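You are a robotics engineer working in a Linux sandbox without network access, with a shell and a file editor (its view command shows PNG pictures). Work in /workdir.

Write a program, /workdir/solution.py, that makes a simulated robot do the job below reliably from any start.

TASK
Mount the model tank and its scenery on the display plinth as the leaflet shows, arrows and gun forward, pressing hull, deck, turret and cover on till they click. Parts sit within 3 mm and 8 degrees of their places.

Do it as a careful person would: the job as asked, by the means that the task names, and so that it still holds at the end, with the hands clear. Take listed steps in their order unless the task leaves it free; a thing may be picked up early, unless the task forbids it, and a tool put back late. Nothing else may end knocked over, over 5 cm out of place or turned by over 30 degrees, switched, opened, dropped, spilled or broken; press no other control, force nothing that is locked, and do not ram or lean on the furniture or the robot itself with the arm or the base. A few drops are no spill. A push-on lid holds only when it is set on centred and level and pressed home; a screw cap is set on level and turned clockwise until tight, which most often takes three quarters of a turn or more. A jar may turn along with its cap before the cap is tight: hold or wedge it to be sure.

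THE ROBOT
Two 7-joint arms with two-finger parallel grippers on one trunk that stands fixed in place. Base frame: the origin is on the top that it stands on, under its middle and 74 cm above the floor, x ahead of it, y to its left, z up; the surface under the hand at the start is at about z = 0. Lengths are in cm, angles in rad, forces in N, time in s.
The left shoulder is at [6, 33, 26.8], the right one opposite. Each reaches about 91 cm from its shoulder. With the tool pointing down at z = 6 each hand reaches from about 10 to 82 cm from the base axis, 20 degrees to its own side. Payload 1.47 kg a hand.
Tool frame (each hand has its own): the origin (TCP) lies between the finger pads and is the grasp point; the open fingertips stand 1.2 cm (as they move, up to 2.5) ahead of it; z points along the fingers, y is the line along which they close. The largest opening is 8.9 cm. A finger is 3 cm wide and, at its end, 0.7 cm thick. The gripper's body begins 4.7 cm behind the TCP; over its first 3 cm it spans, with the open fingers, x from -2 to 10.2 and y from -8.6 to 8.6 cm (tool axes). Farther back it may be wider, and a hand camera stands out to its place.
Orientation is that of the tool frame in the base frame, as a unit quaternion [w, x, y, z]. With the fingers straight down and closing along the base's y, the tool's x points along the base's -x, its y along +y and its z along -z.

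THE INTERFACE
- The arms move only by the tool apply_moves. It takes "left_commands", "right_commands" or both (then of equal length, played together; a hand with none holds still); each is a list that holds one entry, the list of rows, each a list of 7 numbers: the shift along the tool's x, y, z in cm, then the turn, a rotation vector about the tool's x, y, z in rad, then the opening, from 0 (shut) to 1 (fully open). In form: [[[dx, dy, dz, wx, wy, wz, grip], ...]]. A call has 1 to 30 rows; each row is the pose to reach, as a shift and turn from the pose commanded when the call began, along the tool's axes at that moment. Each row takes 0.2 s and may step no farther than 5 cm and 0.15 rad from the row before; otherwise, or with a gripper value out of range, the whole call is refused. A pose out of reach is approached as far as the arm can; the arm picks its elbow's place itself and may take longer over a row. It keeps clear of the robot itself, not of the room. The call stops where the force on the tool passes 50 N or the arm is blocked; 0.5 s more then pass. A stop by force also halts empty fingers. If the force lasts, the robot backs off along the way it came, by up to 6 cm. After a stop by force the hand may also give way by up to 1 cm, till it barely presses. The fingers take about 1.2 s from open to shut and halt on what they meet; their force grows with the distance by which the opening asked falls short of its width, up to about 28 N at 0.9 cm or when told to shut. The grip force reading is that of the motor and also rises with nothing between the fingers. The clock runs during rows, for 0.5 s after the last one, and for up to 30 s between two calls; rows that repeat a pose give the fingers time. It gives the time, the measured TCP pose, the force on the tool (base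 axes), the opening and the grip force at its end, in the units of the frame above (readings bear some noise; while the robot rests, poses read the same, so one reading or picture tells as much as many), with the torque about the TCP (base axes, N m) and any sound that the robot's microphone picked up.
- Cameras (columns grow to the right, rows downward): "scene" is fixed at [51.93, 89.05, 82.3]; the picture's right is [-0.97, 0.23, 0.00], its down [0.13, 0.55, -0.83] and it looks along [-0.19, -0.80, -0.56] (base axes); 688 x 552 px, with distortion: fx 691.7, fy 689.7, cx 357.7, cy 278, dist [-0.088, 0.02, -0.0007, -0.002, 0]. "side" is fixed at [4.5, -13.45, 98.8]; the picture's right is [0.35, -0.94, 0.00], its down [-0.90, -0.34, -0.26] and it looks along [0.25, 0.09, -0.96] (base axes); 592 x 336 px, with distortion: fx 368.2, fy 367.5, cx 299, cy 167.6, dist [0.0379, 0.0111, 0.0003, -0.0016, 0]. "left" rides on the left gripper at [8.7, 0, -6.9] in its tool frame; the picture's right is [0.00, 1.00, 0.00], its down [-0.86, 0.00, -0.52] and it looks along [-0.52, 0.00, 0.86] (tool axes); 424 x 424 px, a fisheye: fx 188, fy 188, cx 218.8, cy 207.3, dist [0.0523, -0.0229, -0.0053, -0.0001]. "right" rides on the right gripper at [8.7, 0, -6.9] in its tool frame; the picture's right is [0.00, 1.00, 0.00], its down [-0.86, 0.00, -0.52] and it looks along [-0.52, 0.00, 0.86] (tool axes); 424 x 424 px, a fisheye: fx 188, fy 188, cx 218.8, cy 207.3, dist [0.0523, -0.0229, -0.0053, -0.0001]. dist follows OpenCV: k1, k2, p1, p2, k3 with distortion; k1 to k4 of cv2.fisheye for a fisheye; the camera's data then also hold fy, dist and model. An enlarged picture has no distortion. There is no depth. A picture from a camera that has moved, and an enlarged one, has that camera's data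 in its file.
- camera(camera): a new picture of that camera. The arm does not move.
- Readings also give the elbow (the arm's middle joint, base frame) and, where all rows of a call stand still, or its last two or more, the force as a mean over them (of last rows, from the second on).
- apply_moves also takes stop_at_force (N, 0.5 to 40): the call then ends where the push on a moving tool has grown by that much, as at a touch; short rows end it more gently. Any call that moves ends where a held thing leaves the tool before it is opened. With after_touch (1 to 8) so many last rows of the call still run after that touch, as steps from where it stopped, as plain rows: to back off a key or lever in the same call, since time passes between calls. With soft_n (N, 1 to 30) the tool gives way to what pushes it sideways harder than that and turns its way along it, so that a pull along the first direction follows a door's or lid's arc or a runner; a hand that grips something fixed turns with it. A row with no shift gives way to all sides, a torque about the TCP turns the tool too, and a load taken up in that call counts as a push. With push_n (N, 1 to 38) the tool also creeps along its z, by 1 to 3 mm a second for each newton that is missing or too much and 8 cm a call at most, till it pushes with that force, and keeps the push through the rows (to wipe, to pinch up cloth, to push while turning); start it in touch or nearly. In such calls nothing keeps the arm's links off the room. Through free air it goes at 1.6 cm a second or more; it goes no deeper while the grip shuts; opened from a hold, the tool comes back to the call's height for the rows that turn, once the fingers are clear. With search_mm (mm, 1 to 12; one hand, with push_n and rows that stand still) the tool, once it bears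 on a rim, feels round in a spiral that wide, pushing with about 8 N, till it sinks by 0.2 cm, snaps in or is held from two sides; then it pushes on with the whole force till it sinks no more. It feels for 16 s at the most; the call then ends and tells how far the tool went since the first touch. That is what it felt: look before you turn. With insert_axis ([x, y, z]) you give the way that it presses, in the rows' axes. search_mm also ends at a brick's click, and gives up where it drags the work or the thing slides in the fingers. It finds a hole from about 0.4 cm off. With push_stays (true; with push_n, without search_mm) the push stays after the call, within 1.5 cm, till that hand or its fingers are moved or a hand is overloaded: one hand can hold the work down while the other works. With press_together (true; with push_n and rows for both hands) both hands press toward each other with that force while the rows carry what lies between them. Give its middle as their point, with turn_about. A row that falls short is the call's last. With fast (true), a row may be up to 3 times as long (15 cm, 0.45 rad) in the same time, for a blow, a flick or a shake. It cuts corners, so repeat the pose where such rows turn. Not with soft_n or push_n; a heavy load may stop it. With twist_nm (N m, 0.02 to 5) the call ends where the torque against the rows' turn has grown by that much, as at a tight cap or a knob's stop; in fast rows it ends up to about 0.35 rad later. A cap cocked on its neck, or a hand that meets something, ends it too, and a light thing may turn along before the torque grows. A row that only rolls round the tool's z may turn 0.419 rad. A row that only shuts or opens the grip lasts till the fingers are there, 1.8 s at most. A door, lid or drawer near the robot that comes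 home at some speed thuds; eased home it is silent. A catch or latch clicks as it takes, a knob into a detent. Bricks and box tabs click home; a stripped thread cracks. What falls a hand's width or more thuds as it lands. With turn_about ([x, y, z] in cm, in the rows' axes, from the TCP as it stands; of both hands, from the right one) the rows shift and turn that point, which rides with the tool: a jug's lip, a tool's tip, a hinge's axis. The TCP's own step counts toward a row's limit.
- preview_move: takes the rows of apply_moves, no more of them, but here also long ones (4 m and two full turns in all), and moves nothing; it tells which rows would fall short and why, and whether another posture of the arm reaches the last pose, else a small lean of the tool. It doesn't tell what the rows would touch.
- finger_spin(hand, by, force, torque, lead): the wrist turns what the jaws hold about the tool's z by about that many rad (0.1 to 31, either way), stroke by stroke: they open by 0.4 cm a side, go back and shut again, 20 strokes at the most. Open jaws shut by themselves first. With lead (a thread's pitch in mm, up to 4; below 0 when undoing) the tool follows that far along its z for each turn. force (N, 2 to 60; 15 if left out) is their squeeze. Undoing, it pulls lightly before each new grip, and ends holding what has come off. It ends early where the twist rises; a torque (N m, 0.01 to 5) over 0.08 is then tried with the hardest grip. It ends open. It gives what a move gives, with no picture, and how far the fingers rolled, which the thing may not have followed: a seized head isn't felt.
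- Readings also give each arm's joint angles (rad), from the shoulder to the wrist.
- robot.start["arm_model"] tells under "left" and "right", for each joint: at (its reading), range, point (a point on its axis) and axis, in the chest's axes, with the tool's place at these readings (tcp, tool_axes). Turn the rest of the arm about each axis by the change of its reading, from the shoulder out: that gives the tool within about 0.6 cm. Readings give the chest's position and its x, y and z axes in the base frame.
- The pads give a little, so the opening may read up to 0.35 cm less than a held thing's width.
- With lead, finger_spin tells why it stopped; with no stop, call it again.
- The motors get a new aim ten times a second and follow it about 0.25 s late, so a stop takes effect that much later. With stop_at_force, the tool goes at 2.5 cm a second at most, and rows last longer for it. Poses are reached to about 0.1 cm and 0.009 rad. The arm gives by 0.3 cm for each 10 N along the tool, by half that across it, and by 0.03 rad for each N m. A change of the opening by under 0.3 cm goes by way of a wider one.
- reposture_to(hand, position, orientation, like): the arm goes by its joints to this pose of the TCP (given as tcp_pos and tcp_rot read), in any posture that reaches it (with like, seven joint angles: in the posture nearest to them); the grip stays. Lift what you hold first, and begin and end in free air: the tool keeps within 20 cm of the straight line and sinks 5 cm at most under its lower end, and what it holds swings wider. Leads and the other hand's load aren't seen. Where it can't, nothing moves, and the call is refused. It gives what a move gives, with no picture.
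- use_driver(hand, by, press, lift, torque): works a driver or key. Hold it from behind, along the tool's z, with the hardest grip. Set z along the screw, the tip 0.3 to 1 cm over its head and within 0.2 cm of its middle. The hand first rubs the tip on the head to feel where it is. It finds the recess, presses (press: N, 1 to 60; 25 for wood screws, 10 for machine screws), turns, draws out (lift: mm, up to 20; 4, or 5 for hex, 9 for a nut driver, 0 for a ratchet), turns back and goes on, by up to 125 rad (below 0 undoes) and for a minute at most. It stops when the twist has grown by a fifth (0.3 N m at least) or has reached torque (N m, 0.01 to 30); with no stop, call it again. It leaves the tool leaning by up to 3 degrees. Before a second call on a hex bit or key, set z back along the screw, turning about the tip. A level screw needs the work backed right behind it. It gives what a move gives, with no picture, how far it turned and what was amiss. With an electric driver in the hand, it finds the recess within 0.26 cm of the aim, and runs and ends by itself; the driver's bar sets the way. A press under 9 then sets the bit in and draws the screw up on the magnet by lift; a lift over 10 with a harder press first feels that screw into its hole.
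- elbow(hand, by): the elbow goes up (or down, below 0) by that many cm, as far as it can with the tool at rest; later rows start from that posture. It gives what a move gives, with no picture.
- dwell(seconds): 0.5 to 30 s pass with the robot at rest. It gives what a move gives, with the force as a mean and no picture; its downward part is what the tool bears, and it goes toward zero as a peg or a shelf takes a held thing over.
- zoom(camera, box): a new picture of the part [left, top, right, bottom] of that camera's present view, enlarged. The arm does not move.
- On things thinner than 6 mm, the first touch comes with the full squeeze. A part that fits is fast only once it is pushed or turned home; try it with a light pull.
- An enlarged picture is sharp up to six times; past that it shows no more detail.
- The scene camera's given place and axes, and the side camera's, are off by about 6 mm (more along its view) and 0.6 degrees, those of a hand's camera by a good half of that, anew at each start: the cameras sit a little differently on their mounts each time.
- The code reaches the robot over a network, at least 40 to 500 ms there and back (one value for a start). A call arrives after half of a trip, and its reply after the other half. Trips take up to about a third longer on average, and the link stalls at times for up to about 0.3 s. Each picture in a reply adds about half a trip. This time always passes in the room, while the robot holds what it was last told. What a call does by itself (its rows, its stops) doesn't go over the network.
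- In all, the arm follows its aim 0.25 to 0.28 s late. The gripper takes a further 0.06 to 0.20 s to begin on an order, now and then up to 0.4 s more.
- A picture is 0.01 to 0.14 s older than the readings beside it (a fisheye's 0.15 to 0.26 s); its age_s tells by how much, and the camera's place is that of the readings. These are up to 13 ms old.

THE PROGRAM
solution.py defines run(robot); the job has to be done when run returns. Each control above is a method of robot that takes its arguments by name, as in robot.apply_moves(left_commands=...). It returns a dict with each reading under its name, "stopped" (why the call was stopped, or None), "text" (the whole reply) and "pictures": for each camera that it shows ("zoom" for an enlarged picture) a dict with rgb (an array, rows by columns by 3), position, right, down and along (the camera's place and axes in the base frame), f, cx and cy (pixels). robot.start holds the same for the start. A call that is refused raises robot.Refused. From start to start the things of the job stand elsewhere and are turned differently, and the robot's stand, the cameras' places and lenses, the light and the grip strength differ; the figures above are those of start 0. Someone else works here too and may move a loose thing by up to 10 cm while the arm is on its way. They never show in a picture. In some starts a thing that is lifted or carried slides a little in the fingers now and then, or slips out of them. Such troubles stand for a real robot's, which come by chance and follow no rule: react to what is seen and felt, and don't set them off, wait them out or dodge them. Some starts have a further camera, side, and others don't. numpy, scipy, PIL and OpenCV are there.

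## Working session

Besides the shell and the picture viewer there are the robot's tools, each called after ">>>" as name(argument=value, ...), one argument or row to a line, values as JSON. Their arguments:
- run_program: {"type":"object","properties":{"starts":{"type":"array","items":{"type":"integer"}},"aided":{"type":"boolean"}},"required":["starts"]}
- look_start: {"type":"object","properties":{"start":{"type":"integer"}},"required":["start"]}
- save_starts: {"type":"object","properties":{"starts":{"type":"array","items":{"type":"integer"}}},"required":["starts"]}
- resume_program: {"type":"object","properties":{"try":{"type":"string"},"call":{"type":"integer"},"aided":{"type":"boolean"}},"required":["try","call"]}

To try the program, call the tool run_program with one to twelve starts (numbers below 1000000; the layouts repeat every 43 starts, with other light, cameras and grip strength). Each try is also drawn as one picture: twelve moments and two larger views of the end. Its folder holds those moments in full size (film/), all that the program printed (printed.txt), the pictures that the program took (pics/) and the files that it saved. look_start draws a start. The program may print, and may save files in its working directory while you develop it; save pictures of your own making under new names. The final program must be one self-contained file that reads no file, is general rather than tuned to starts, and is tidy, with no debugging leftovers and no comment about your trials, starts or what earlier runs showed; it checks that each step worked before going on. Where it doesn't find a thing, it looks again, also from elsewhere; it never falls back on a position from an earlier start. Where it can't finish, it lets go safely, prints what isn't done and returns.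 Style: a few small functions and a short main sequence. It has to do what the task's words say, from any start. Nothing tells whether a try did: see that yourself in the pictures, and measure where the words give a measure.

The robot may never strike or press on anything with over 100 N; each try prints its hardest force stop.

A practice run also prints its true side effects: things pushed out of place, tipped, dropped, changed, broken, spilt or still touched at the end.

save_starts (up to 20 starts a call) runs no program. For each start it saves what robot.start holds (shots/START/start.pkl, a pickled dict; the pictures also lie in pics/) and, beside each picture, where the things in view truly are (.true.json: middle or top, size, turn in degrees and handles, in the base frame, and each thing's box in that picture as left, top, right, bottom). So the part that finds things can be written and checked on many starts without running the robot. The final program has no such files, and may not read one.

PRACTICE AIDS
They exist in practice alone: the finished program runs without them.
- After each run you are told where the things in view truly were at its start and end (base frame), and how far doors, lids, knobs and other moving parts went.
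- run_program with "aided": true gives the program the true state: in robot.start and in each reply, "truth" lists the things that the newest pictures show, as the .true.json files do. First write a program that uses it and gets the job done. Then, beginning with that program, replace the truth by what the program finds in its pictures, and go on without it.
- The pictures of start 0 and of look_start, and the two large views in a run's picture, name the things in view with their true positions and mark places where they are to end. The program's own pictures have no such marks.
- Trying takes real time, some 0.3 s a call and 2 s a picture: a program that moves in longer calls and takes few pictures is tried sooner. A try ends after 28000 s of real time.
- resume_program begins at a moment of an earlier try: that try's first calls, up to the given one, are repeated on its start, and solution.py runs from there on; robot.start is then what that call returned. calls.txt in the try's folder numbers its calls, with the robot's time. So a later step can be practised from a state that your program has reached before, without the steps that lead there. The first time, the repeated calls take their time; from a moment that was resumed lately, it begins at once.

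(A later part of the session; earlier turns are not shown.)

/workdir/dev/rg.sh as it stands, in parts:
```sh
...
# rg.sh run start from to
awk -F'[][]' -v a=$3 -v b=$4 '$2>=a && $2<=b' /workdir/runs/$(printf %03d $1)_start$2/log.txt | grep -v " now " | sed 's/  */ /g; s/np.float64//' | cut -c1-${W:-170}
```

```bash
cd /workdir/dev; f(){ grep -E "choose.*\(|DRAG|room|put_down|inspect [^p]|stopped" ../runs/$1/log.txt | grep -v LOW | sed 's/np.float64//' | cut -c1-135 | head -$2; echo; }; f 087_start5 26; f 088_start12 13; f 090_start3 12
```

```text
[27] inspect drums [30. -4.] 0.92  ([30.5, -4.27, 0.0, 120.0], 'lying', ([30.3, -4.0, 0.9], 121.0, 180, [0.0, 1.8]))
[41] choose 40 ('right', [29.82, -3.58, 4.4, 2.36, 0.21], [23.82, -3.58, 4.4, 2.36, 0.21], (8.2))
[49] DRAGGED [24.5  -4.27  1.72] ([24.4, -4.0, 0.9], 121.0, 180, [0.0, 1.8])
[56] inspect drums [24. -4.] 0.95  ([24.38, -4.07, 0.0, 120.0], 'lying', ([24.4, -4.0, 0.9], 121.0, 180, [0.0, 1.8]))
[56] WARN make_room False ([30.8, -9.4, 1.2], 40.0, 0, [0.0, 2.4]) ([24.4, -4.0, 0.9], 121.0, 180, [0.0, 1.8])
[57] choose 40 ('right', [25.06, -3.39, 4.4, 0.79, 0.21], [29.3, 0.85, 4.4, 0.79, 0.21], (8.0))
[65] DRAGGED [28.62  0.17  1.72] ([28.7, 0.3, 0.9], 121.0, 180, [0.0, 1.8])
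[72] inspect drums [29.  0.] 0.96  ([28.68, 0.23, 0.0, 120.0], 'lying', ([28.7, 0.3, 0.9], 121.0, 180, [0.0, 1.8]))
[73] choose 40 ('right', [29.37, 0.91, 4.4, 0.79, 0.21], [25.12, -3.33, 4.4, 0.79, 0.21], (7.9))
[81] DRAGGED [24.44 -4.01  1.72] ([27.8, -0.6, 0.9], 121.0, 180, [0.0, 1.8])
[88] inspect drums [28. -1.] 0.95  ([27.75, -0.69, 0.0, 120.0], 'lying', ([27.8, -0.6, 0.9], 121.0, 180, [0.0, 1.8]))
[88] WARN make_room False ([30.8, -9.4, 1.2], 40.0, 0, [0.0, 2.4]) ([27.8, -0.6, 0.9], 121.0, 180, [0.0, 1.8])
[89] choose 40 ('right', [27.75, 0.27, 4.4, 1.57, 0.21], [23.51, -3.97, 4.4, 1.57, 0.21], (8.1))
[97] DRAGGED [23.51 -4.93  1.72] ([23.5, -4.9, 0.9], 121.0, 180, [0.0, 1.8])
[104] inspect drums [24. -5.] 0.95  ([23.5, -4.95, 0.0, 120.0], 'lying', ([23.5, -4.9, 0.9], 121.0, 180, [0.0, 1.8]))
[105] choose 40 ('right', [23.5, -3.99, 4.4, 1.57, 0.21], [27.74, 0.26, 4.4, 1.57, 0.21], (8.0))
[113]    right [24.19 -3.32  2.69] F [-0.5, -0.2, -0.7] w 0.0 stopped in row 6 (right hand): the force on the tool passed its limit   
[114] DRAGGED [27.74 -0.71  1.72] ([30.1, -0.8, 0.9], 123.0, 180, [0.0, 1.8])
[121] inspect drums [30. -1.] 0.95  ([30.07, -0.88, 0.0, 125.0], 'lying', ([30.1, -0.8, 0.9], 123.0, 180, [0.0, 1.8]))
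[121] WARN make_room False ([30.8, -9.4, 1.2], 40.0, 0, [0.0, 2.4]) ([30.1, -0.8, 0.9], 123.0, 180, [0.0, 1.8])
[122] choose 40 ('right', [31.03, -0.88, 4.4, -0.0, 0.21], [25.49, -3.17, 4.4, -0.0, 0.21], (8.1))
[130] DRAGGED [24.52 -3.17  1.72] ([25.7, -2.4, 0.9], 123.0, 180, [0.0, 1.8])
[137] inspect drums [26. -2.] 0.95  ([25.68, -2.51, 0.0, 125.0], 'lying', ([25.7, -2.4, 0.9], 123.0, 180, [0.0, 1.8]))
[138] choose 40 ('right', [25.68, -1.54, 4.4, 1.57, 0.21], [21.44, -5.79, 4.4, 1.57, 0.21], (8.2))
[146] DRAGGED [21.44 -6.75  1.72] ([24.5, -3.7, 0.9], 123.0, 180, [0.0, 1.8])
[153] inspect drums [24. -4.] 0.95  ([24.45, -3.73, 0.0, 125.0], 'lying', ([24.5, -3.7, 0.9], 123.0, 180, [0.0, 1.8]))

[43] choose 40 ('right', [45.74, -40.05, 4.67, -0.79, 0.21], [39.74, -40.05, 4.67, -0.79, 0.21], (11.3))
[50] DRAGGED [ 40.54 -39.63   1.16] ([45.1, -39.6, 0.8], -90.0, 99, [-0.9, 2.5])
[58] inspect tree [ 46. -40.] 0.89  ([46.17, -39.72, 0.0, 165.0], 'lying', ([45.1, -39.6, 0.8], -90.0, 99, [-0.9, 2.5]))
[58] WARN make_room False ([32.5, -26.0, 1.2], -89.0, 0, [0.0, 2.4]) ([45.1, -39.6, 0.8], -90.0, 99, [-0.9, 2.5])
[59] choose 40 ('right', [46.36, -38.9, 4.67, 0.79, 0.21], [40.36, -38.9, 4.67, 0.79, 0.21], (11.7))
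[67] DRAGGED [ 41.12 -39.97   1.16] ([45.1, -39.6, 0.8], -90.0, 99, [-0.9, 2.5])
[74] inspect tree [ 46. -40.] 0.90  ([46.14, -39.76, 0.0, 165.0], 'lying', ([45.1, -39.6, 0.8], -90.0, 99, [-0.9, 2.5]))
[75] choose 40 ('right', [45.65, -40.59, 4.67, -1.57, 0.21], [39.65, -40.59, 4.67, -1.57, 0.21], (11.8))
[84] DRAGGED [ 41.1  -40.01   1.16] ([44.6, -39.7, 0.8], -88.0, 99, [-0.9, 2.5])
[92] inspect tree [ 46. -40.] 0.90  ([45.64, -39.72, 0.0, 170.0], 'lying', ([44.6, -39.7, 0.8], -88.0, 99, [-0.9, 2.5]))
[92] WARN make_room False ([32.5, -26.0, 1.2], -89.0, 0, [0.0, 2.4]) ([44.6, -39.7, 0.8], -88.0, 99, [-0.9, 2.5])
[93] choose 40 ('right', [45.14, -38.67, 4.67, 1.57, 0.21], [39.14, -38.67, 4.67, 1.57, 0.21], (11.2))
[101] DRAGGED [ 40.62 -39.89   1.16] ([42.7, -39.7, 0.8], -89.0, 99, [-0.9, 2.5])

[36] choose 9 ('right', [26.92, -26.24, 2.56, -0.79, 1.12], [29.75, -29.07, 3.44, -0.79, -0.84], (1.7))
[51] put_down [ 29.02 -28.33   1.66 -45.   -67.67  -0.  ] ([25.8, -25.0, 1.2], -45.0, 180, [0.0, 2.3])
[61] inspect wall [ 25. -26.] 0.84  ([25.86, -25.09, 0.0, 135.0], 'lying', ([25.8, -25.0, 1.2], -45.0, 180, [0.0, 2.3]))
[62] choose 9 ('right', [25.86, -25.09, 3.2, 0.79, 0.0], [28.24, -29.84, 3.2, -0.0, 0.0], (2.1))
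[78] put_down [ 28.24 -29.84   2.27  90.     0.   180.  ] ([28.3, -29.8, 1.2], -90.0, 180, [0.0, 2.3])
[85] inspect wall [ 28. -30.] 0.83  ([28.41, -29.93, 0.0, 90.0], 'lying', ([28.3, -29.8, 1.2], -90.0, 180, [0.0, 2.3]))
[86] choose 9 ('right', [28.41, -27.89, 2.56, -1.57, 1.12], [28.41, -31.89, 3.44, -1.57, -0.84], (0.9))
[104] put_down [ 28.41 -30.85   1.66 -90.   -67.67   0.  ] ([28.5, -25.8, 1.2], -90.0, 180, [0.0, 2.3])
[112] inspect wall [ 28. -26.] 0.84  ([28.5, -25.84, 0.0, 90.0], 'lying', ([28.5, -25.8, 1.2], -90.0, 180, [0.0, 2.3]))
[113] choose 9 ('right', [28.5, -23.8, 2.56, -1.57, 1.12], [28.5, -27.8, 3.44, -1.57, -0.84], (1.8))
[130] put_down [ 28.5  -26.76   1.66 -90.   -67.67   0.  ] ([28.6, -22.0, 1.2], -90.0, 180, [0.0, 2.3])
[138] inspect wall [ 28. -22.] 0.82  ([28.58, -22.08, 0.0, 90.0], 'lying', ([28.6, -22.0, 1.2], -90.0, 180, [0.0, 2.3]))
```

```bash
cd /workdir/dev; ls; wc -l src/*; cat build.sh; cp -r src src_091; cat src/6_plan.py
```

```text
a.txt
a1.py
a2.py
a3.py
am.py
b.txt
ba.py
ba1.py
ba2.py
ba3.py
build.sh
c1.py
c2.py
c3.py
cal.pkl
cam1.py
cam2.py
ck.py
cn.py
common.py
cover46.pkl
coverup.pkl
cpairs.pkl
cross.py
drop.py
e1.py
e2.py
e3.py
e4.py
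ed.py
endchk.py
flip.py
h1.py
harness.py
hullv.pkl
k1.py
k2.py
lay1.png
lay2.png
layouts.py
lf.py
lf2.py
lg.py
lgp.py
m.png
m1.py
m2.py
m3.py
m4.py
m_deck.png
m_drums.png
m_hull.png
m_plate.png
m_tree.png
m_turret.png
m_wall.png
meas.pkl
mode.py
mode2.py
motion.py
np1.py
o1.py
o2.py
oe1.py
oe2.py
oe3.py
oe4.py
off.py
one.py
p1.py
p2.py
pairs39.pkl
par0.pkl
par8.pkl
pl.py
pl46.pkl
plinthv.pkl
plm.pkl
ps.py
q1.py
q2.py
q3.py
q4.py
q5.py
q6.py
q7.py
q8.py
q9.py
r1.py
r2.py
r3.py
r4.py
r5.py
res.py
rest.py
rg.sh
s2.py
s3.py
seq.py
sk.py
sol.py
sol_old.py
src
src_039
src_046
src_048
src_051
src_052
src_054
src_058
src_059
src_068
src_076
src_078
st.py
stub.py
survey.py
t.png
t1.py
t2.png
t3.py
tile.py
tr.py
x1.py
x2.py
x3.py
x4.py
x5.py
y1.py
y2.pkl
y2.py
y3.py
   81 src/1_geometry.py
  111 src/2_kit.py
  147 src/3_vision.py
  116 src/4_search.py
  271 src/5_arm.py
  120 src/6_plan.py
  502 src/7_job.py
 1348 total
#!/bin/bash
# build.sh [extra files...] -> /workdir/solution.py ; also dev/sol.py (clean)
cd /workdir/dev; cat src/*.py > sol.py; cat sol.py "$@" > ../solution.py; python3 -c "import ast;ast.parse(open('/workdir/solution.py').read())"; wc -l sol.py
# ---------------------------------------------------------------- ways to carry a part

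TILTS = np.radians([0, 12, -12, 22, -22, 32, -30, 42])


@dataclass(eq=False)
class Carry:
    """One way to take a part somewhere."""
    grip: np.ndarray    # the hand's frame in the part's
    width: float        # zero where the shut fingers drag the part
    goal: np.ndarray    # the part's frame at the end
    cost: float

    def opening(self, play=1.6):
        return self.width and self.width + play


def upright(pose):
    return pose[2, 2] > 0.7


def on_side(pose):
    return abs(pose[2, 2]) <= 0.7


def on_end(part, pose):
    return part.clear and abs(pose[2, 0]) > 0.7


def hover(part, pose, shape):
    """The hand's pose raised clear of the part and of all others."""
    return above(pose, shape, max(CARRY, part.top() + 1.6))


def level_under(part, pose):
    """The level frame under the part; if that lies on its side, x points toward its top."""
    heading = pose[:2, 2] if on_side(pose) else pose[:2, 0]
    return frame(*moved(pose, (0, 0, max(1, part.grip)))[:2], moved(pose, part.points)[:, 2].min(), atan2(*heading[::-1]))


def grasp(height, width, yaw, tilt):
    """The hand's frame over the origin, with the lowest finger corner at that height."""
    return hand_frame((0, 0, height + 1.5 * abs(sin(tilt)) + fingertip(width) * cos(tilt), yaw, tilt))


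def seatings(part, plinth):
    """The ways to carry a standing part to its seat."""
    return [Carry(grasp(part.grip, part.width, yaw, tilt), part.width, plinth @ frame(*part.seat, seat_yaw - yaw), 6 * abs(tilt))
            for (yaw, seat_yaw), tilt in product(part.ways, TILTS)]


def rightings(part, pose):
    """The ways to stand a lying part up: the hand comes in low, grips it and swings over.

    A part that is upside down is set on its end, leaning so that it tips onto its foot.
    """
    middle, turn = moved(pose, (0, 0, part.grip if part.clicks else 1.2)), np.arccos(max(pose[2, 2], -0.38))
    for side, lean in product([0] if on_side(pose) else [0, pi], np.radians([64, 56])):
        level = level_under(part, pose) @ frame(yaw=side)
        goal = level @ frame(pitch=-turn) @ inv(level) @ pose
        goal[:3, 3] += level[:3, 3] - level_under(part, goal)[:3, 3]
        hand = hand_frame((*middle, atan2(-level[1, 0], -level[0, 0]), lean))
        width = np.ptp(moved(inv(hand) @ pose, part.points)[:, 1])
        slide = 1.5 - (middle[2] - level[2, 3] - 0.12) / sin(lean)
        if width < 7 and goal[2, 3] < 6:    # not on the tip of the gun
            yield Carry(inv(pose) @ hand @ frame(slide, 0, -fingertip(width)), width, goal, 4.5 - 4 * lean)


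def swings(part, pose):
    """The ways to give the cover a quarter turn: from its side or its top onto an end, and from there onto its foot."""
    middle = part.points.mean(0)
    for face, yaw, turn in product(range(1 if on_end(part, pose) else 4), (0, pi), range(8)):
        grip = frame(*middle, roll=face * pi / 2) @ frame(*-middle) @ grasp(part.grip, part.width, yaw, pi / 4)
        if (pose @ grip)[2, 2] < -0.5:
            goal = hand_frame((0, 0, 0, turn * pi / 4, -hand_pose(pose @ grip)[4])) @ inv(grip)
            goal[:3, 3] += *moved(pose - goal, middle)[:2], -moved(goal, part.points)[:, 2].min()
            yield Carry(grip, part.width, goal, 0)


def shifts(part, goals):
    """The ways to carry the part, as it lies, to one of these (cost, frame) pairs."""
    lie = inv(level_under(part, part.pose)) @ part.pose
    height = max(0.12, moved(lie, box(0, part.width, part.grip, 2 * part.grip))[:, 2].min())
    if part.clear:
        height = 16.5 if on_end(part, lie) else 3.6
    lifts = [lift for lift in (0.5, 1) if not part.on_table() and height + lift < moved(lie, part.points)[:, 2].max() - 0.6]
    stances = *product(TILTS, [0]), (0, 0.8), (0, -0.8)
    for yaw, (tilt, aside), lift in product(np.arange(4) * pi / 2, stances, [0, *lifts]):
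        crosswise = abs(sin(yaw)) > 0.5
        across = moved(frame(yaw=-yaw) @ lie, part.points)[:, 1]
        if np.ptp(across) < 7:
            width = np.ptp(across) if crosswise or on_side(lie) else part.width
            grip = inv(lie) @ grasp(height + lift, width, yaw, tilt) @ frame(aside, -(across.min() + across.max()) / 2)
            awkward = 6 * abs(tilt) + 2 * abs(aside) + 3 * lift + crosswise * (2 if on_side(lie) else 0.5)
            yield from (Carry(grip, width, goal, cost + awkward) for cost, goal in goals)


def drags(part, goals):
    """The ways to drag the part by its top to one of these (cost, frame) pairs."""
    length = np.ptp(part.solids[0][:, 0])
    for along, yaw, tilt in product((0, -0.33, 0.33), np.arange(8) * pi / 4, np.radians([12, -22, 42])):
        spot = moved(part.pose, (along * length, 0, part.points[:, 2].mean()))[:2]
        grip = inv(part.pose) @ hand_frame((*spot, part.top(), yaw, tilt)) @ frame(1.5 * np.sign(tilt), 0, -fingertip(0))
        for cost, goal in goals:
            way = (inv(part.pose) @ goal)[:3, 3]
            askew = norm(way[:2]) * (part.ways is not EITHER_WAY)   # along its z the tree follows and a tank part tips
            yield Carry(grip, 0, goal, cost + 2 * abs(tilt) + 7 * abs(along) - along * way[0] + askew)


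def holds(plinth):
    """The ways to hold the plinth by its long sides."""
    return [Carry(frame(along) @ grasp(plinth.grip, plinth.width, yaw, tilt), plinth.width, plinth.pose, 6 * abs(tilt))
            for along, yaw, tilt in product(range(-8, 9, 4), (0, pi), TILTS)]


def gap(points, solid):
    """How far the points keep from the box round a solid; below zero if they enter it."""
    return np.maximum(solid.min(0) - points, points - solid.max(0)).max(1).min()
```

```bash
cd /workdir/dev; cat src/7_job.py
```

```text
# ---------------------------------------------------------------- the job

LOOKOUTS = (-60, -38, -16, 6, 28)   # y of the camera in the views that cover the table
SPREAD = 64                         # how far apart in y parts of this kit may lie
ASIDE = (-2, 13), (9, 22), (-8, 16)  # y of the camera from a part in the two views that inspect it
SIGHTS = [(2.3, -2, 0, 10), (0.8, -4, 8, 14), (0.8, -4, -8, 14),       # the hand's twist and place in the calibrating views
          (0, -1, 0, 10), (-0.8, -4, 8, 14), (-2.3, -2, 0, 10)]
SPIRALS = np.linspace(0.05, 0.17, 18), np.linspace(0.12, 0.35, 28)     # radii of the searches for a seat


def lookout(y):
    return np.array([27, np.clip(y, LOOKOUTS[0], LOOKOUTS[-1] + 2) - 8.7, 27, pi / 2, 0])


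class Job:
    def __init__(self, robot):
        self.robot = robot
        self.left, self.right = self.arms = [Arm(robot, side) for side in ("left", "right")]
        self.plinth, *self.parts = self.kit = make_kit()
        self.arm = self.left            # the one at work
        self.bare = self.plinth.paints
        self.seats = {}                 # the mounted parts and their frames on the plinth
        self.unsure = False             # the scenery is due for a look, being complete or after a mishap
        self.places = []                # where parts lay at first
        self.searches = 0

    def use(self, arm):
        """Parks the other arm, so that this one has the table to itself."""
        if self.arm is not arm:
            self.arm.park()
            self.arm = arm

    def waiting(self):
        return [part for part in self.parts if part not in self.seats]

    def model(self, without=None):
        """The paints of the plinth and of what is mounted on it."""
        return self.bare + [(moved(seat, piece), colour) for part, seat in self.seats.items() if part is not without
                            for piece, colour in part.paints]

    def others(self, part):
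        """The rest of the kit, with the poses."""
        poses = {other: other.pose for other in self.kit if other is not part and other.pose is not None}
        return poses | {other: self.plinth.pose @ seat for other, seat in self.seats.items() if other is not part}

    def note_mounted(self, part, seat):
        self.seats[part] = seat
        self.plinth.paints = self.model()
        self.unsure = not part.clicks and all(other.clicks for other in self.waiting())
        part.tries = self.left.stalls = self.right.stalls = 0

    # ------------------------------------------------------------ looking

    def look_out(self, y):
        self.use(self.right)
        self.arm.open()
        self.arm.travel(lookout(y))

    def look(self, part, points=None):
        """A new view in which to seek the part."""
        view = self.arm.look(points)
        if part is not self.plinth and not self.plinth.lost:
            for piece, colour in self.model(without=part):
                fill(view.backdrop, view.project(moved(self.plinth.pose, piece)), colour)
        return view

    def survey(self):
        """Notes where each part seems to be, and then makes sure."""
        for y in LOOKOUTS:
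            self.look_out(y)
            view = self.arm.look()
            for part in self.kit:
                likeness, pose = next(sweep(view, part))
                if likeness > part.likeness:
                    part.likeness, part.pose = likeness, pose
        for part in sorted(self.kit, key=lambda part: part.pose[1, 3]):
            if self.among_kit(part.pose):
                part.likeness, part.pose = self.inspect(part, part.pose[:2, 3])
                if part.likeness > part.par:
                    part.known, part.lost = True, False
                    self.places.append(part.pose[:2, 3])

    def among_kit(self, pose):
        return all(abs(pose[1, 3] - y) < SPREAD for _, y in self.places)

    def inspect(self, part, place):
        """The part's likeness and pose near that place, from enlarged views from two sides."""
        radius, reach, views = part.radius + 1.5, max(2, part.radius / 2), []
        for y in sorted(place[1] + np.array(ASIDE[self.searches % 3]), key=lambda y: norm(lookout(y) - self.arm.pose)):
            self.look_out(y)
            views.append(self.look(part, lathe((radius, 0), (radius, reach)) + (*place, 0)))
        likeness, pose = next(matches(views, part, all_ways(part, place), (reach, reach)))
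        if part.known and part.clear:
            better, standing = stood_on_end(views, part, place)
            if better > max(likeness, part.par):
                return better, standing
        tops = {there[2, 3] + solid[:, 2].max() for other, there in self.others(part).items() if other.radius > 4
                for solid in other.solids if gap(moved(inv(there), [(*place, there[2, 3] + 1)]), solid) < part.radius + 1}
        if part.known and tops:
            starts = (likeness, pose), next(matches(views, part, all_ways(part, place, tops, 36), (3, 3)))
            better, perched = settled(views, part, max(starts, key=lambda start: start[0])[1])
            if better > likeness and moved(perched - pose, part.points)[:, 2].mean() > 0.55:
                return better, perched
        if part.known and part.ways is ONE_WAY and upright(pose) and likeness > 0.8 and not shows_top(views, part, pose):
            pose = pose @ part.lying(0, 180)
        return likeness, pose

    def guesses(self, part):
        """Places where the part may be, beginning near where it was. Each search looks from other lookouts."""
        self.searches += 1
        for y in sorted(np.add(LOOKOUTS, 7 * (self.searches % 3 - 1)), key=lambda y: abs(y - 3 - part.pose[1, 3])):
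            self.look_out(y)
            for likeness, pose in islice(sweep(self.look(part), part), 3):
                taken = any(not other.lost and other.likeness > likeness and other is not self.plinth
                            and gap(moved(inv(there), [pose[:3, 3]]), other.points) < 0.1
                            for other, there in self.others(part).items())
                if likeness > 0.55 * part.par and not taken and (self.among_kit(pose) or part.was_near(pose)):
                    yield pose[:2, 3]
        if part.known:
            yield part.pose[:2, 3]

    def find(self, part):
        """Searches the table for the part. Near where it was, a poorer match does if there is no good one."""
        finds = []
        for place in self.guesses(part):
            likeness, pose = self.inspect(part, place)
            merit = likeness / part.par + 0.1 * part.was_near(pose)
            if merit > (0.75 if part.was_near(pose) else 0.93):
                finds.append((merit, likeness, pose))
            if merit > 1:
                break
        if not finds:
            raise Setback(f"the {part.name} did not turn up in any view")
        _, part.likeness, part.pose = max(finds, key=lambda find: find[0])
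        part.known, part.lost = True, False

    def hide_mounted(self, view):
        view.hide([moved(self.plinth.pose @ seat, piece) for part, seat in self.seats.items() for piece in part.pieces])
        return view

    def measure(self, part):
        """Measures the part from where the hand is."""
        if on_end(part, part.pose):     # too near the camera
            return
        view = self.look(part, moved(part.pose, np.vstack(part.pieces)))
        turns = [shifted(part.pose, 0, 0, turn) for turn in np.radians([0] if part.ways is ANY_WAY else range(-8, 9, 2))]
        likeness, pose = next(matches([view], part, turns, (2.5, 2.5)))
        least = min(part.par, part.likeness) - (0.44 if self.arm.load else 0.3)     # a load blocks much of the view
        part.lost = likeness < least or norm(pose[:2, 3] - part.pose[:2, 3]) > 1.8
        if part.lost:
            raise Setback(f"the {part.name} did not show at the expected place")
        if part.on_table():
            fits = [fit(self.hide_mounted(view), part, start) for start in (pose, part.pose)]
            place, pose = pose[:2, 3], max(fits, key=lambda fitted: support(view, part, fitted))
            if part.radius > 4:     # a shadow can pass for a long part's end, so its colours limit the shift
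                pose[:2, 3] = place + (pose[:2, 3] - place) / max(1, norm(pose[:2, 3] - place) / 0.15)
        part.pose = pose

    def in_seat(self, part):
        """Tells whether the part shows in its seat, standing rather than leaning."""
        pose = self.plinth.pose @ self.seats[part]
        view = self.look(part, moved(pose, part.points))
        leans = [pose @ nudge([0, 0, 0.4, 0.7 * cos(turn), 0.7 * sin(turn), 0]) for turn in np.arange(8) * pi / 4]
        standing, leaning = (next(matches([view], part, poses, (0.3, 0.3)))[0] for poses in ([pose], leans))
        return standing > max(0.38, leaning - 0.06)

    def review(self):
        """Looks whether the scenery is still in its seats. What is not has to be mounted again."""
        missing = [part for part in self.seats if not part.clicks]
        for aside in (*ASIDE[0], ASIDE[2][0]):
            if missing:
                self.look_out(self.plinth.pose[1, 3] + aside)
                self.measure(self.plinth)
                missing = [part for part in missing if not self.in_seat(part)]
        for part in missing:
            part.pose, part.lost = self.plinth.pose @ self.seats.pop(part), True
        self.plinth.paints, self.unsure = self.model(), False

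    def calibrate(self):
        """Finds how the arm's camera sits, from views of the plinth from several sides."""
        arm, middle, views = self.arm, self.plinth.pose[:2, 3], []
        arm.open()
        for twist, *place in SIGHTS[::1 if arm.pose[3] > arm.azimuth(arm.pose) else -1]:
            yaw = atan2(*(middle - arm.base)[::-1]) + twist
            sight = arm.easy_near(np.r_[moved(frame(*middle, 0, yaw), place), yaw, 0])
            if arm.reaches(arm.route(arm.pose, sight, arm.shape())):
                arm.travel(sight)
                views.append(self.hide_mounted(arm.look(moved(self.plinth.pose, self.plinth.points))))
        if len(views) < 4:
            arm.stalls += 1
            raise Setback(f"the {arm.side} arm could not look at the plinth from all sides")
        pose = fit_mount(views, self.plinth, self.plinth.pose)
        if min(support(view, self.plinth, pose) for view in views) < 0.35:
            arm.mount_error[:] = 0
            self.plinth.lost = True
            raise Setback("the views of the plinth do not agree")
        self.plinth.pose, arm.calibrated = pose, True

    # ------------------------------------------------------------ planning

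    def crowding(self, part, hand, opening):
        """Grows as the hand at that frame comes near the room or other parts."""
        points = moved(hand, hand_points(opening))
        cost = room_cost(points, max(LEAFLET_FOOT, hand[0, 3] + 3)) + 20 * max(0, 0.6 - moved(hand, BODY)[:, 2].min())
        cost += np.clip(-room_gaps(moved(hand, [MOUNT[:3, 3]]))[0], 0, 2)    # the camera stands out toward the leaflet
        for other, pose in self.others(part).items():
            if norm(pose[:2, 3] - hand[:2, 3]) < 35:
                room = min(gap(moved(inv(pose), points), solid) for solid in other.solids)
                cost += max(0, 1 - room) + 40 * np.clip(-room, 0, 0.25)
        return cost

    def ranked(self, part, pose, carries):
        """The carries of the part from that pose by either arm, as (cost, arm, carry), easiest first."""
        options = []
        for carry in carries:
            ends = pose @ carry.grip, carry.goal @ carry.grip
            cost = carry.cost + sum(self.crowding(part, end, carry.opening(play)) for end, play in zip(ends, (1.6, 0.8)))
            for arm in self.arms:
                strain = sum(arm.strain(arm.unwound(hand_pose(end))) for end in ends)
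                options.append((cost + strain + 0.8 * (arm is self.left) + arm.distrust(ends[0]), arm, carry))
        return sorted(options, key=lambda option: option[0])

    def within_reach(self, part, carry):
        """Tells whether the arm at work gets through the carry from its present posture."""
        arm, empty = self.arm, hand_points(carry.opening())
        pick, place = (arm.unwound(hand_pose(end @ carry.grip)) for end in (part.pose, carry.goal))
        loaded = np.vstack([empty, moved(inv(carry.grip), part.points)])
        across = arm.route(above(pick, loaded), above(place, loaded), loaded) if carry.width else []
        past_pick, past_place = (end + np.r_[0.04 * (arm.base - end[:2]), -0.4, 0, 0] for end in (pick, place))
        return arm.reaches([*arm.route(arm.pose, hover(part, pick, empty), empty), pick, past_pick,
                            *across, place, past_place])

    def choose(self, part, carries, limit):
        """Puts the arm to work that can do one of the carries most easily, and gives that carry, if any."""
        options = [(arm, carry) for cost, arm, carry in self.ranked(part, part.pose, carries)[:20] if cost < limit]
        for misses, (arm, carry) in enumerate(options[:3] + options):   # the best get another try from an easy posture
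            self.use(arm)
            if not on_end(part, part.pose):     # else the arm keeps near, since the part stands tall
                if misses == 3 or arm.tangled:
                    arm.untangle()
                if not arm.calibrated:
                    self.calibrate()
            arm.open(carry.opening())
            if self.within_reach(part, carry):
                return carry
            arm.tried.append(part.pose @ carry.grip)

    def onward(self, part, pose):
        """The carries that take the part on from that pose: to its seat, or first onto its foot."""
        if upright(pose):
            return seatings(part, self.plinth.pose)
        if not part.clear:
            return list(rightings(part, pose))
        carries = list(swings(part, pose))
        for carry in carries:
            carry.cost += 3 * max(0, 3 - self.clearance(part, carry.goal))
            carry.cost += self.prospect(part, carry.goal) if on_end(part, carry.goal) else 0
        return carries

    def prospect(self, part, pose):
        """How hard it will be to take the part on from that pose."""
        options = self.ranked(part, pose, self.onward(part, pose)[::3]) if part.on_table() else [[0]]
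        return options[0][0] if options else 30

    def clearance(self, part, pose):
        """How far the part at that pose would keep from everything else."""
        spots = moved(pose, part.spots)
        gaps = [gap(moved(inv(there), spots), solid) for other, there in self.others(part).items() for solid in other.solids]
        return min(*room_gaps(spots, LEAFLET_FOOT + 4), *gaps)

    def handy_places(self, part):
        """Free places among those of the kit from which the part is easy to take on, as (cost, frame)."""
        lie = inv(level_under(part, part.pose)) @ part.pose
        poses = [frame(*(one + other) / 2, 0, turn * pi / 4) @ lie
                 for one, other in combinations_with_replacement(self.places, 2) for turn in range(8)]
        poses.sort(key=lambda pose: 0.15 * abs(pose[0, 3] - LANE) - min(self.clearance(part, pose), 7))
        options = [(self.prospect(part, pose) + 0.01 * norm(pose - part.pose), pose)
                   for pose in poses[:60] if self.clearance(part, pose) > 1]
        return sorted(options, key=lambda option: option[0])[:8]

    def open_places(self, part):
        """Places near the part, with more room, to which it can slide, as (cost, frame)."""
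        options = []
        for turn in np.arange(16) * pi / 8:
            way = [shifted(part.pose, far * cos(turn), far * sin(turn), 0) for far in np.linspace(0, 6, 5)]
            rooms = np.array([self.clearance(part, pose) for pose in way])
            blocked = np.maximum(0, min(rooms[0], 0.5) - rooms).sum()
            outward = norm(way[-1][:2, 3] - np.mean(self.places, axis=0))
            cramped = max(0, 4 - rooms[-1]) + 0.5 * max(0, 12 - room_gaps(moved(way[-1], part.spots))[1:].min())
            options.append((10 * blocked + cramped + 0.3 * min(20, self.prospect(part, way[-1])) + 0.1 * outward, way[-1]))
        return sorted(options, key=lambda option: option[0])[:5]

    # ------------------------------------------------------------ handling

    def aim(self, part, carry):
        """The hand's pose on the part."""
        return self.arm.pose + difference(hand_pose(part.pose @ carry.grip), self.arm.pose)

    def approach(self, part, carry):
        """Brings the hand down to just over its pose on the part."""
        arm = self.arm
        arm.tried.append(part.pose @ carry.grip)
        arm.travel(hover(part, self.aim(part, carry), arm.shape()))
        self.measure(part)
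        arm.move(hover(part, self.aim(part, carry), arm.shape()))
        if arm.move(raised(self.aim(part, carry), 0.5), step=0.5, stop_at_force=4):
            raise Setback(f"the fingers met something on their way down to the {part.name}")

    def pick(self, part, carry):
        arm = self.arm
        part.misses += 1
        self.approach(part, carry)
        if part.on_table():
            self.measure(part)
        arm.move(self.aim(part, carry), step=0.15, stop_at_force=3)
        arm.open(0)
        slack = 0.4 if part.on_table() and upright(part.pose) else 0.6 * carry.width
        if not carry.width - slack < arm.opening < carry.width + min(slack, 1):
            raise Setback(f"the fingers did not close on the {part.name}")
        shift = (inv(arm.at) @ part.pose - inv(carry.grip))[:3, 3]     # the pads centre and square the part
        arm.ease()
        if arm.clicked() or arm.move(raised(arm.pose, 0.8), step=0.3, stop_at_force=8):
            raise Setback(f"the {part.name} did not come up with the hand")
        if not part.on_table():
            arm.open(0)
            arm.ease()
        arm.load, arm.hold, part.misses = part, frame(shift[0], 0, shift[2]) @ inv(carry.grip), 0
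        arm.rise()

    def make_room(self, part):
        """Slides the plinth away if the part lies against it. Tells whether it did."""
        plinth = self.plinth
        lie = inv(plinth.pose) @ part.pose
        middle, half = level_under(part, lie)[:2, 3], plinth.points.max(0)[:2]
        away = np.clip(middle, -half, half) - middle
        carry = away.any() and gap(moved(lie, part.spots), plinth.points) < 1 and self.choose(plinth, holds(plinth), 9)
        if carry:
            self.approach(plinth, carry)
            self.arm.move(self.aim(plinth, carry), step=0.15, stop_at_force=3)
            self.arm.open(plinth.width - 0.5)
            plinth.pose, plinth.lost, part.lost = plinth.pose @ frame(*3 * away / norm(away)), True, True
            self.arm.move(self.aim(plinth, carry), step=0.3, stop_at_force=8)
            self.arm.release()
        return bool(carry)

    def drag(self, part):
        """Drags the part by its top to where there is more room."""
        carry = self.choose(part, drags(part, self.open_places(part)), 40)
        if not carry:
            self.arm.tangled = True
            raise Setback(f"no arm can take the {part.name} from where it lies")
        arm, way = self.arm, np.r_[(carry.goal - part.pose)[:3, 3], 0, 0]
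        self.approach(part, carry)
        arm.touch(above(raised(arm.pose, -2), arm.shape(), 0.6))
        arm.push(np.linspace(arm.pose, arm.pose + way, 20), 3)
        part.pose, part.lost = carry.goal, True
        arm.rise()

    def dislodge(self, part):
        """Frees a part that can't be gripped. The two ways take turns, since a leaning part can't be dragged."""
        part.misses = 0
        if not (part.tries % 2 and self.make_room(part)):
            self.drag(part)

    def put_down(self, goal):
        arm, part = self.arm, self.arm.load
        pose = above(arm.unwound(hand_pose(goal @ inv(arm.hold))), arm.shape(), 0)
        arm.travel(above(pose, arm.shape()))
        if not arm.move(raised(pose, 1), step=0.4, stop_at_force=3):
            arm.touch(pose)
        part.pose, part.lost = goal, not on_end(part, goal)
        arm.release()

    def sink(self, part, home):
        """Feels for the ground beside the pocket, then works the part in. Tells whether it went in."""
        arm, aside = self.arm, home + np.r_[-0.3 * np.sign(part.seat[1]) * self.plinth.pose[:2, 1], 0, 0, 0]
        arm.move(raised(aside, arm.pose[2] - home[2]))
        ground = arm.touch(aside)
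        arm.move(raised(aside, ground + 0.25), raised(home, ground + 0.25), step=0.2)
        for radii in (None, *SPIRALS):
            if radii is not None:
                arm.wiggle(home, radii, 2)
            if arm.touch(home) < ground - 0.65 * part.depth:
                return True
        return False

    def press(self, part, home):
        """Presses on the part's top with the fingertips."""
        arm, top = self.arm, raised(home, part.solids[0][:, 2].max() - part.grip)
        arm.move(raised(top, 1.1), step=1)
        arm.open(part.width - 1.5)
        with suppress(Setback):
            arm.touch(top, 8)
        arm.move(raised(top, 1.1), step=1)
        arm.open(part.width + 2)

    def click(self, part, home):
        """Works the part onto its seat and presses it. Tells whether it clicked, and else grips it again.

        It goes on where the arm falls short, since a part left loose on its seat is hard to see.
        """
        arm, self.arm.load = self.arm, None
        with suppress(Setback):
            arm.touch(raised(home, 0.6))
            arm.open(arm.opening - 0.17)    # a light grip lets it settle
            for radii in (None, *SPIRALS):
                if not arm.clicked() and radii is not None:
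                    arm.wiggle(home, radii, 1.5)
                if not arm.clicked():
                    arm.touch(home, 3)
        arm.open(part.width + 0.8)
        if not arm.clicked():
            self.press(part, home)
        if not arm.clicked():
            with suppress(Setback):
                arm.move(raised(home, 0.15), step=0.3, stop_at_force=3)
            arm.open(0)
            arm.ease()
            arm.load = part
        return arm.clicked()

    def insert(self, part, seat):
        def home():
            return arm.unwound(hand_pose(self.plinth.pose @ seat @ frame(ahead) @ inv(arm.hold)))

        arm = self.arm
        for ahead in 0, 0.3, -0.3:
            sight = above(np.r_[home()[:4], np.clip(home()[4], -0.25, 0.45)], arm.shape())
            arm.travel(sight if sight[4] == home()[4] else arm.easy_near(sight))
            self.measure(self.plinth)
            arm.move(above(home(), arm.shape()))
            if not arm.move(raised(home(), part.depth + 0.9), step=0.4, stop_at_force=3):
                if self.click(part, home()) if part.clicks else self.sink(part, home()):
                    self.note_mounted(part, seat)
                    arm.release()
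                    return
            arm.rise()
        raise Setback(f"the {part.name} did not go into its seat")

    def advance(self, part):
        """Takes the part to its seat if it can, and else to where that will be easier."""
        plinth = self.plinth.pose
        direct = part.on_table() and self.choose(part, self.onward(part, part.pose), 25 if on_end(part, part.pose) else 9)
        carry = direct or self.choose(part, shifts(part, self.handy_places(part)), 9 if part.on_table() else 18)
        if not carry or part.misses > 2:
            self.dislodge(part)
            return
        self.pick(part, carry)
        if direct and upright(part.pose):
            self.insert(part, inv(plinth) @ carry.goal)
        else:
            self.put_down(carry.goal)

    def tackle(self, part):
        """Looks for whatever is in doubt, and goes on with the part if it is still the next one."""
        self.left.clicks = self.right.clicks = 0
        if not self.places:
            self.survey()
        for thing in self.plinth, part:
            if thing.lost:
                self.find(thing)
        if self.unsure and part.on_table():
            self.review()
        if part is self.waiting()[0]:
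            self.advance(part)

    def recover(self, part):
        """Puts back what the hand holds, unless that has clicked home after all, and gets the hand clear."""
        if part.clicks and self.arm.clicked():
            self.note_mounted(part, frame(*part.seat))
            self.arm.load = None
        part.lost = self.unsure = True
        if self.arm.load:
            self.arm.rise()
            self.put_down(part.pose)
        else:
            self.arm.release()

    def attempt(self, step, *arguments):
        """Tells whether the step went through. A picture that can't be evaluated counts as a setback too."""
        try:
            step(*arguments)
        except (Setback, self.robot.Refused, ValueError, cv2.error) as setback:
            print(f"Setback: {setback}.")
            return False
        return True

    def work_on(self, part):
        """One try with the part. Tells whether the job can go on."""
        part.tries += 1
        return part.tries <= 14 and (self.attempt(self.tackle, part) or any(self.attempt(self.recover, part) for _ in range(3)))


def run(robot):
    job = Job(robot)
    while job.waiting() and job.work_on(job.waiting()[0]):
        pass
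    if job.arm.load:
        job.attempt(job.arm.abandon)
    job.attempt(job.arm.park)
    undone = ", ".join(part.name for part in job.waiting())
    print(f"Not mounted: {undone}." if undone else "All parts are mounted.")
```

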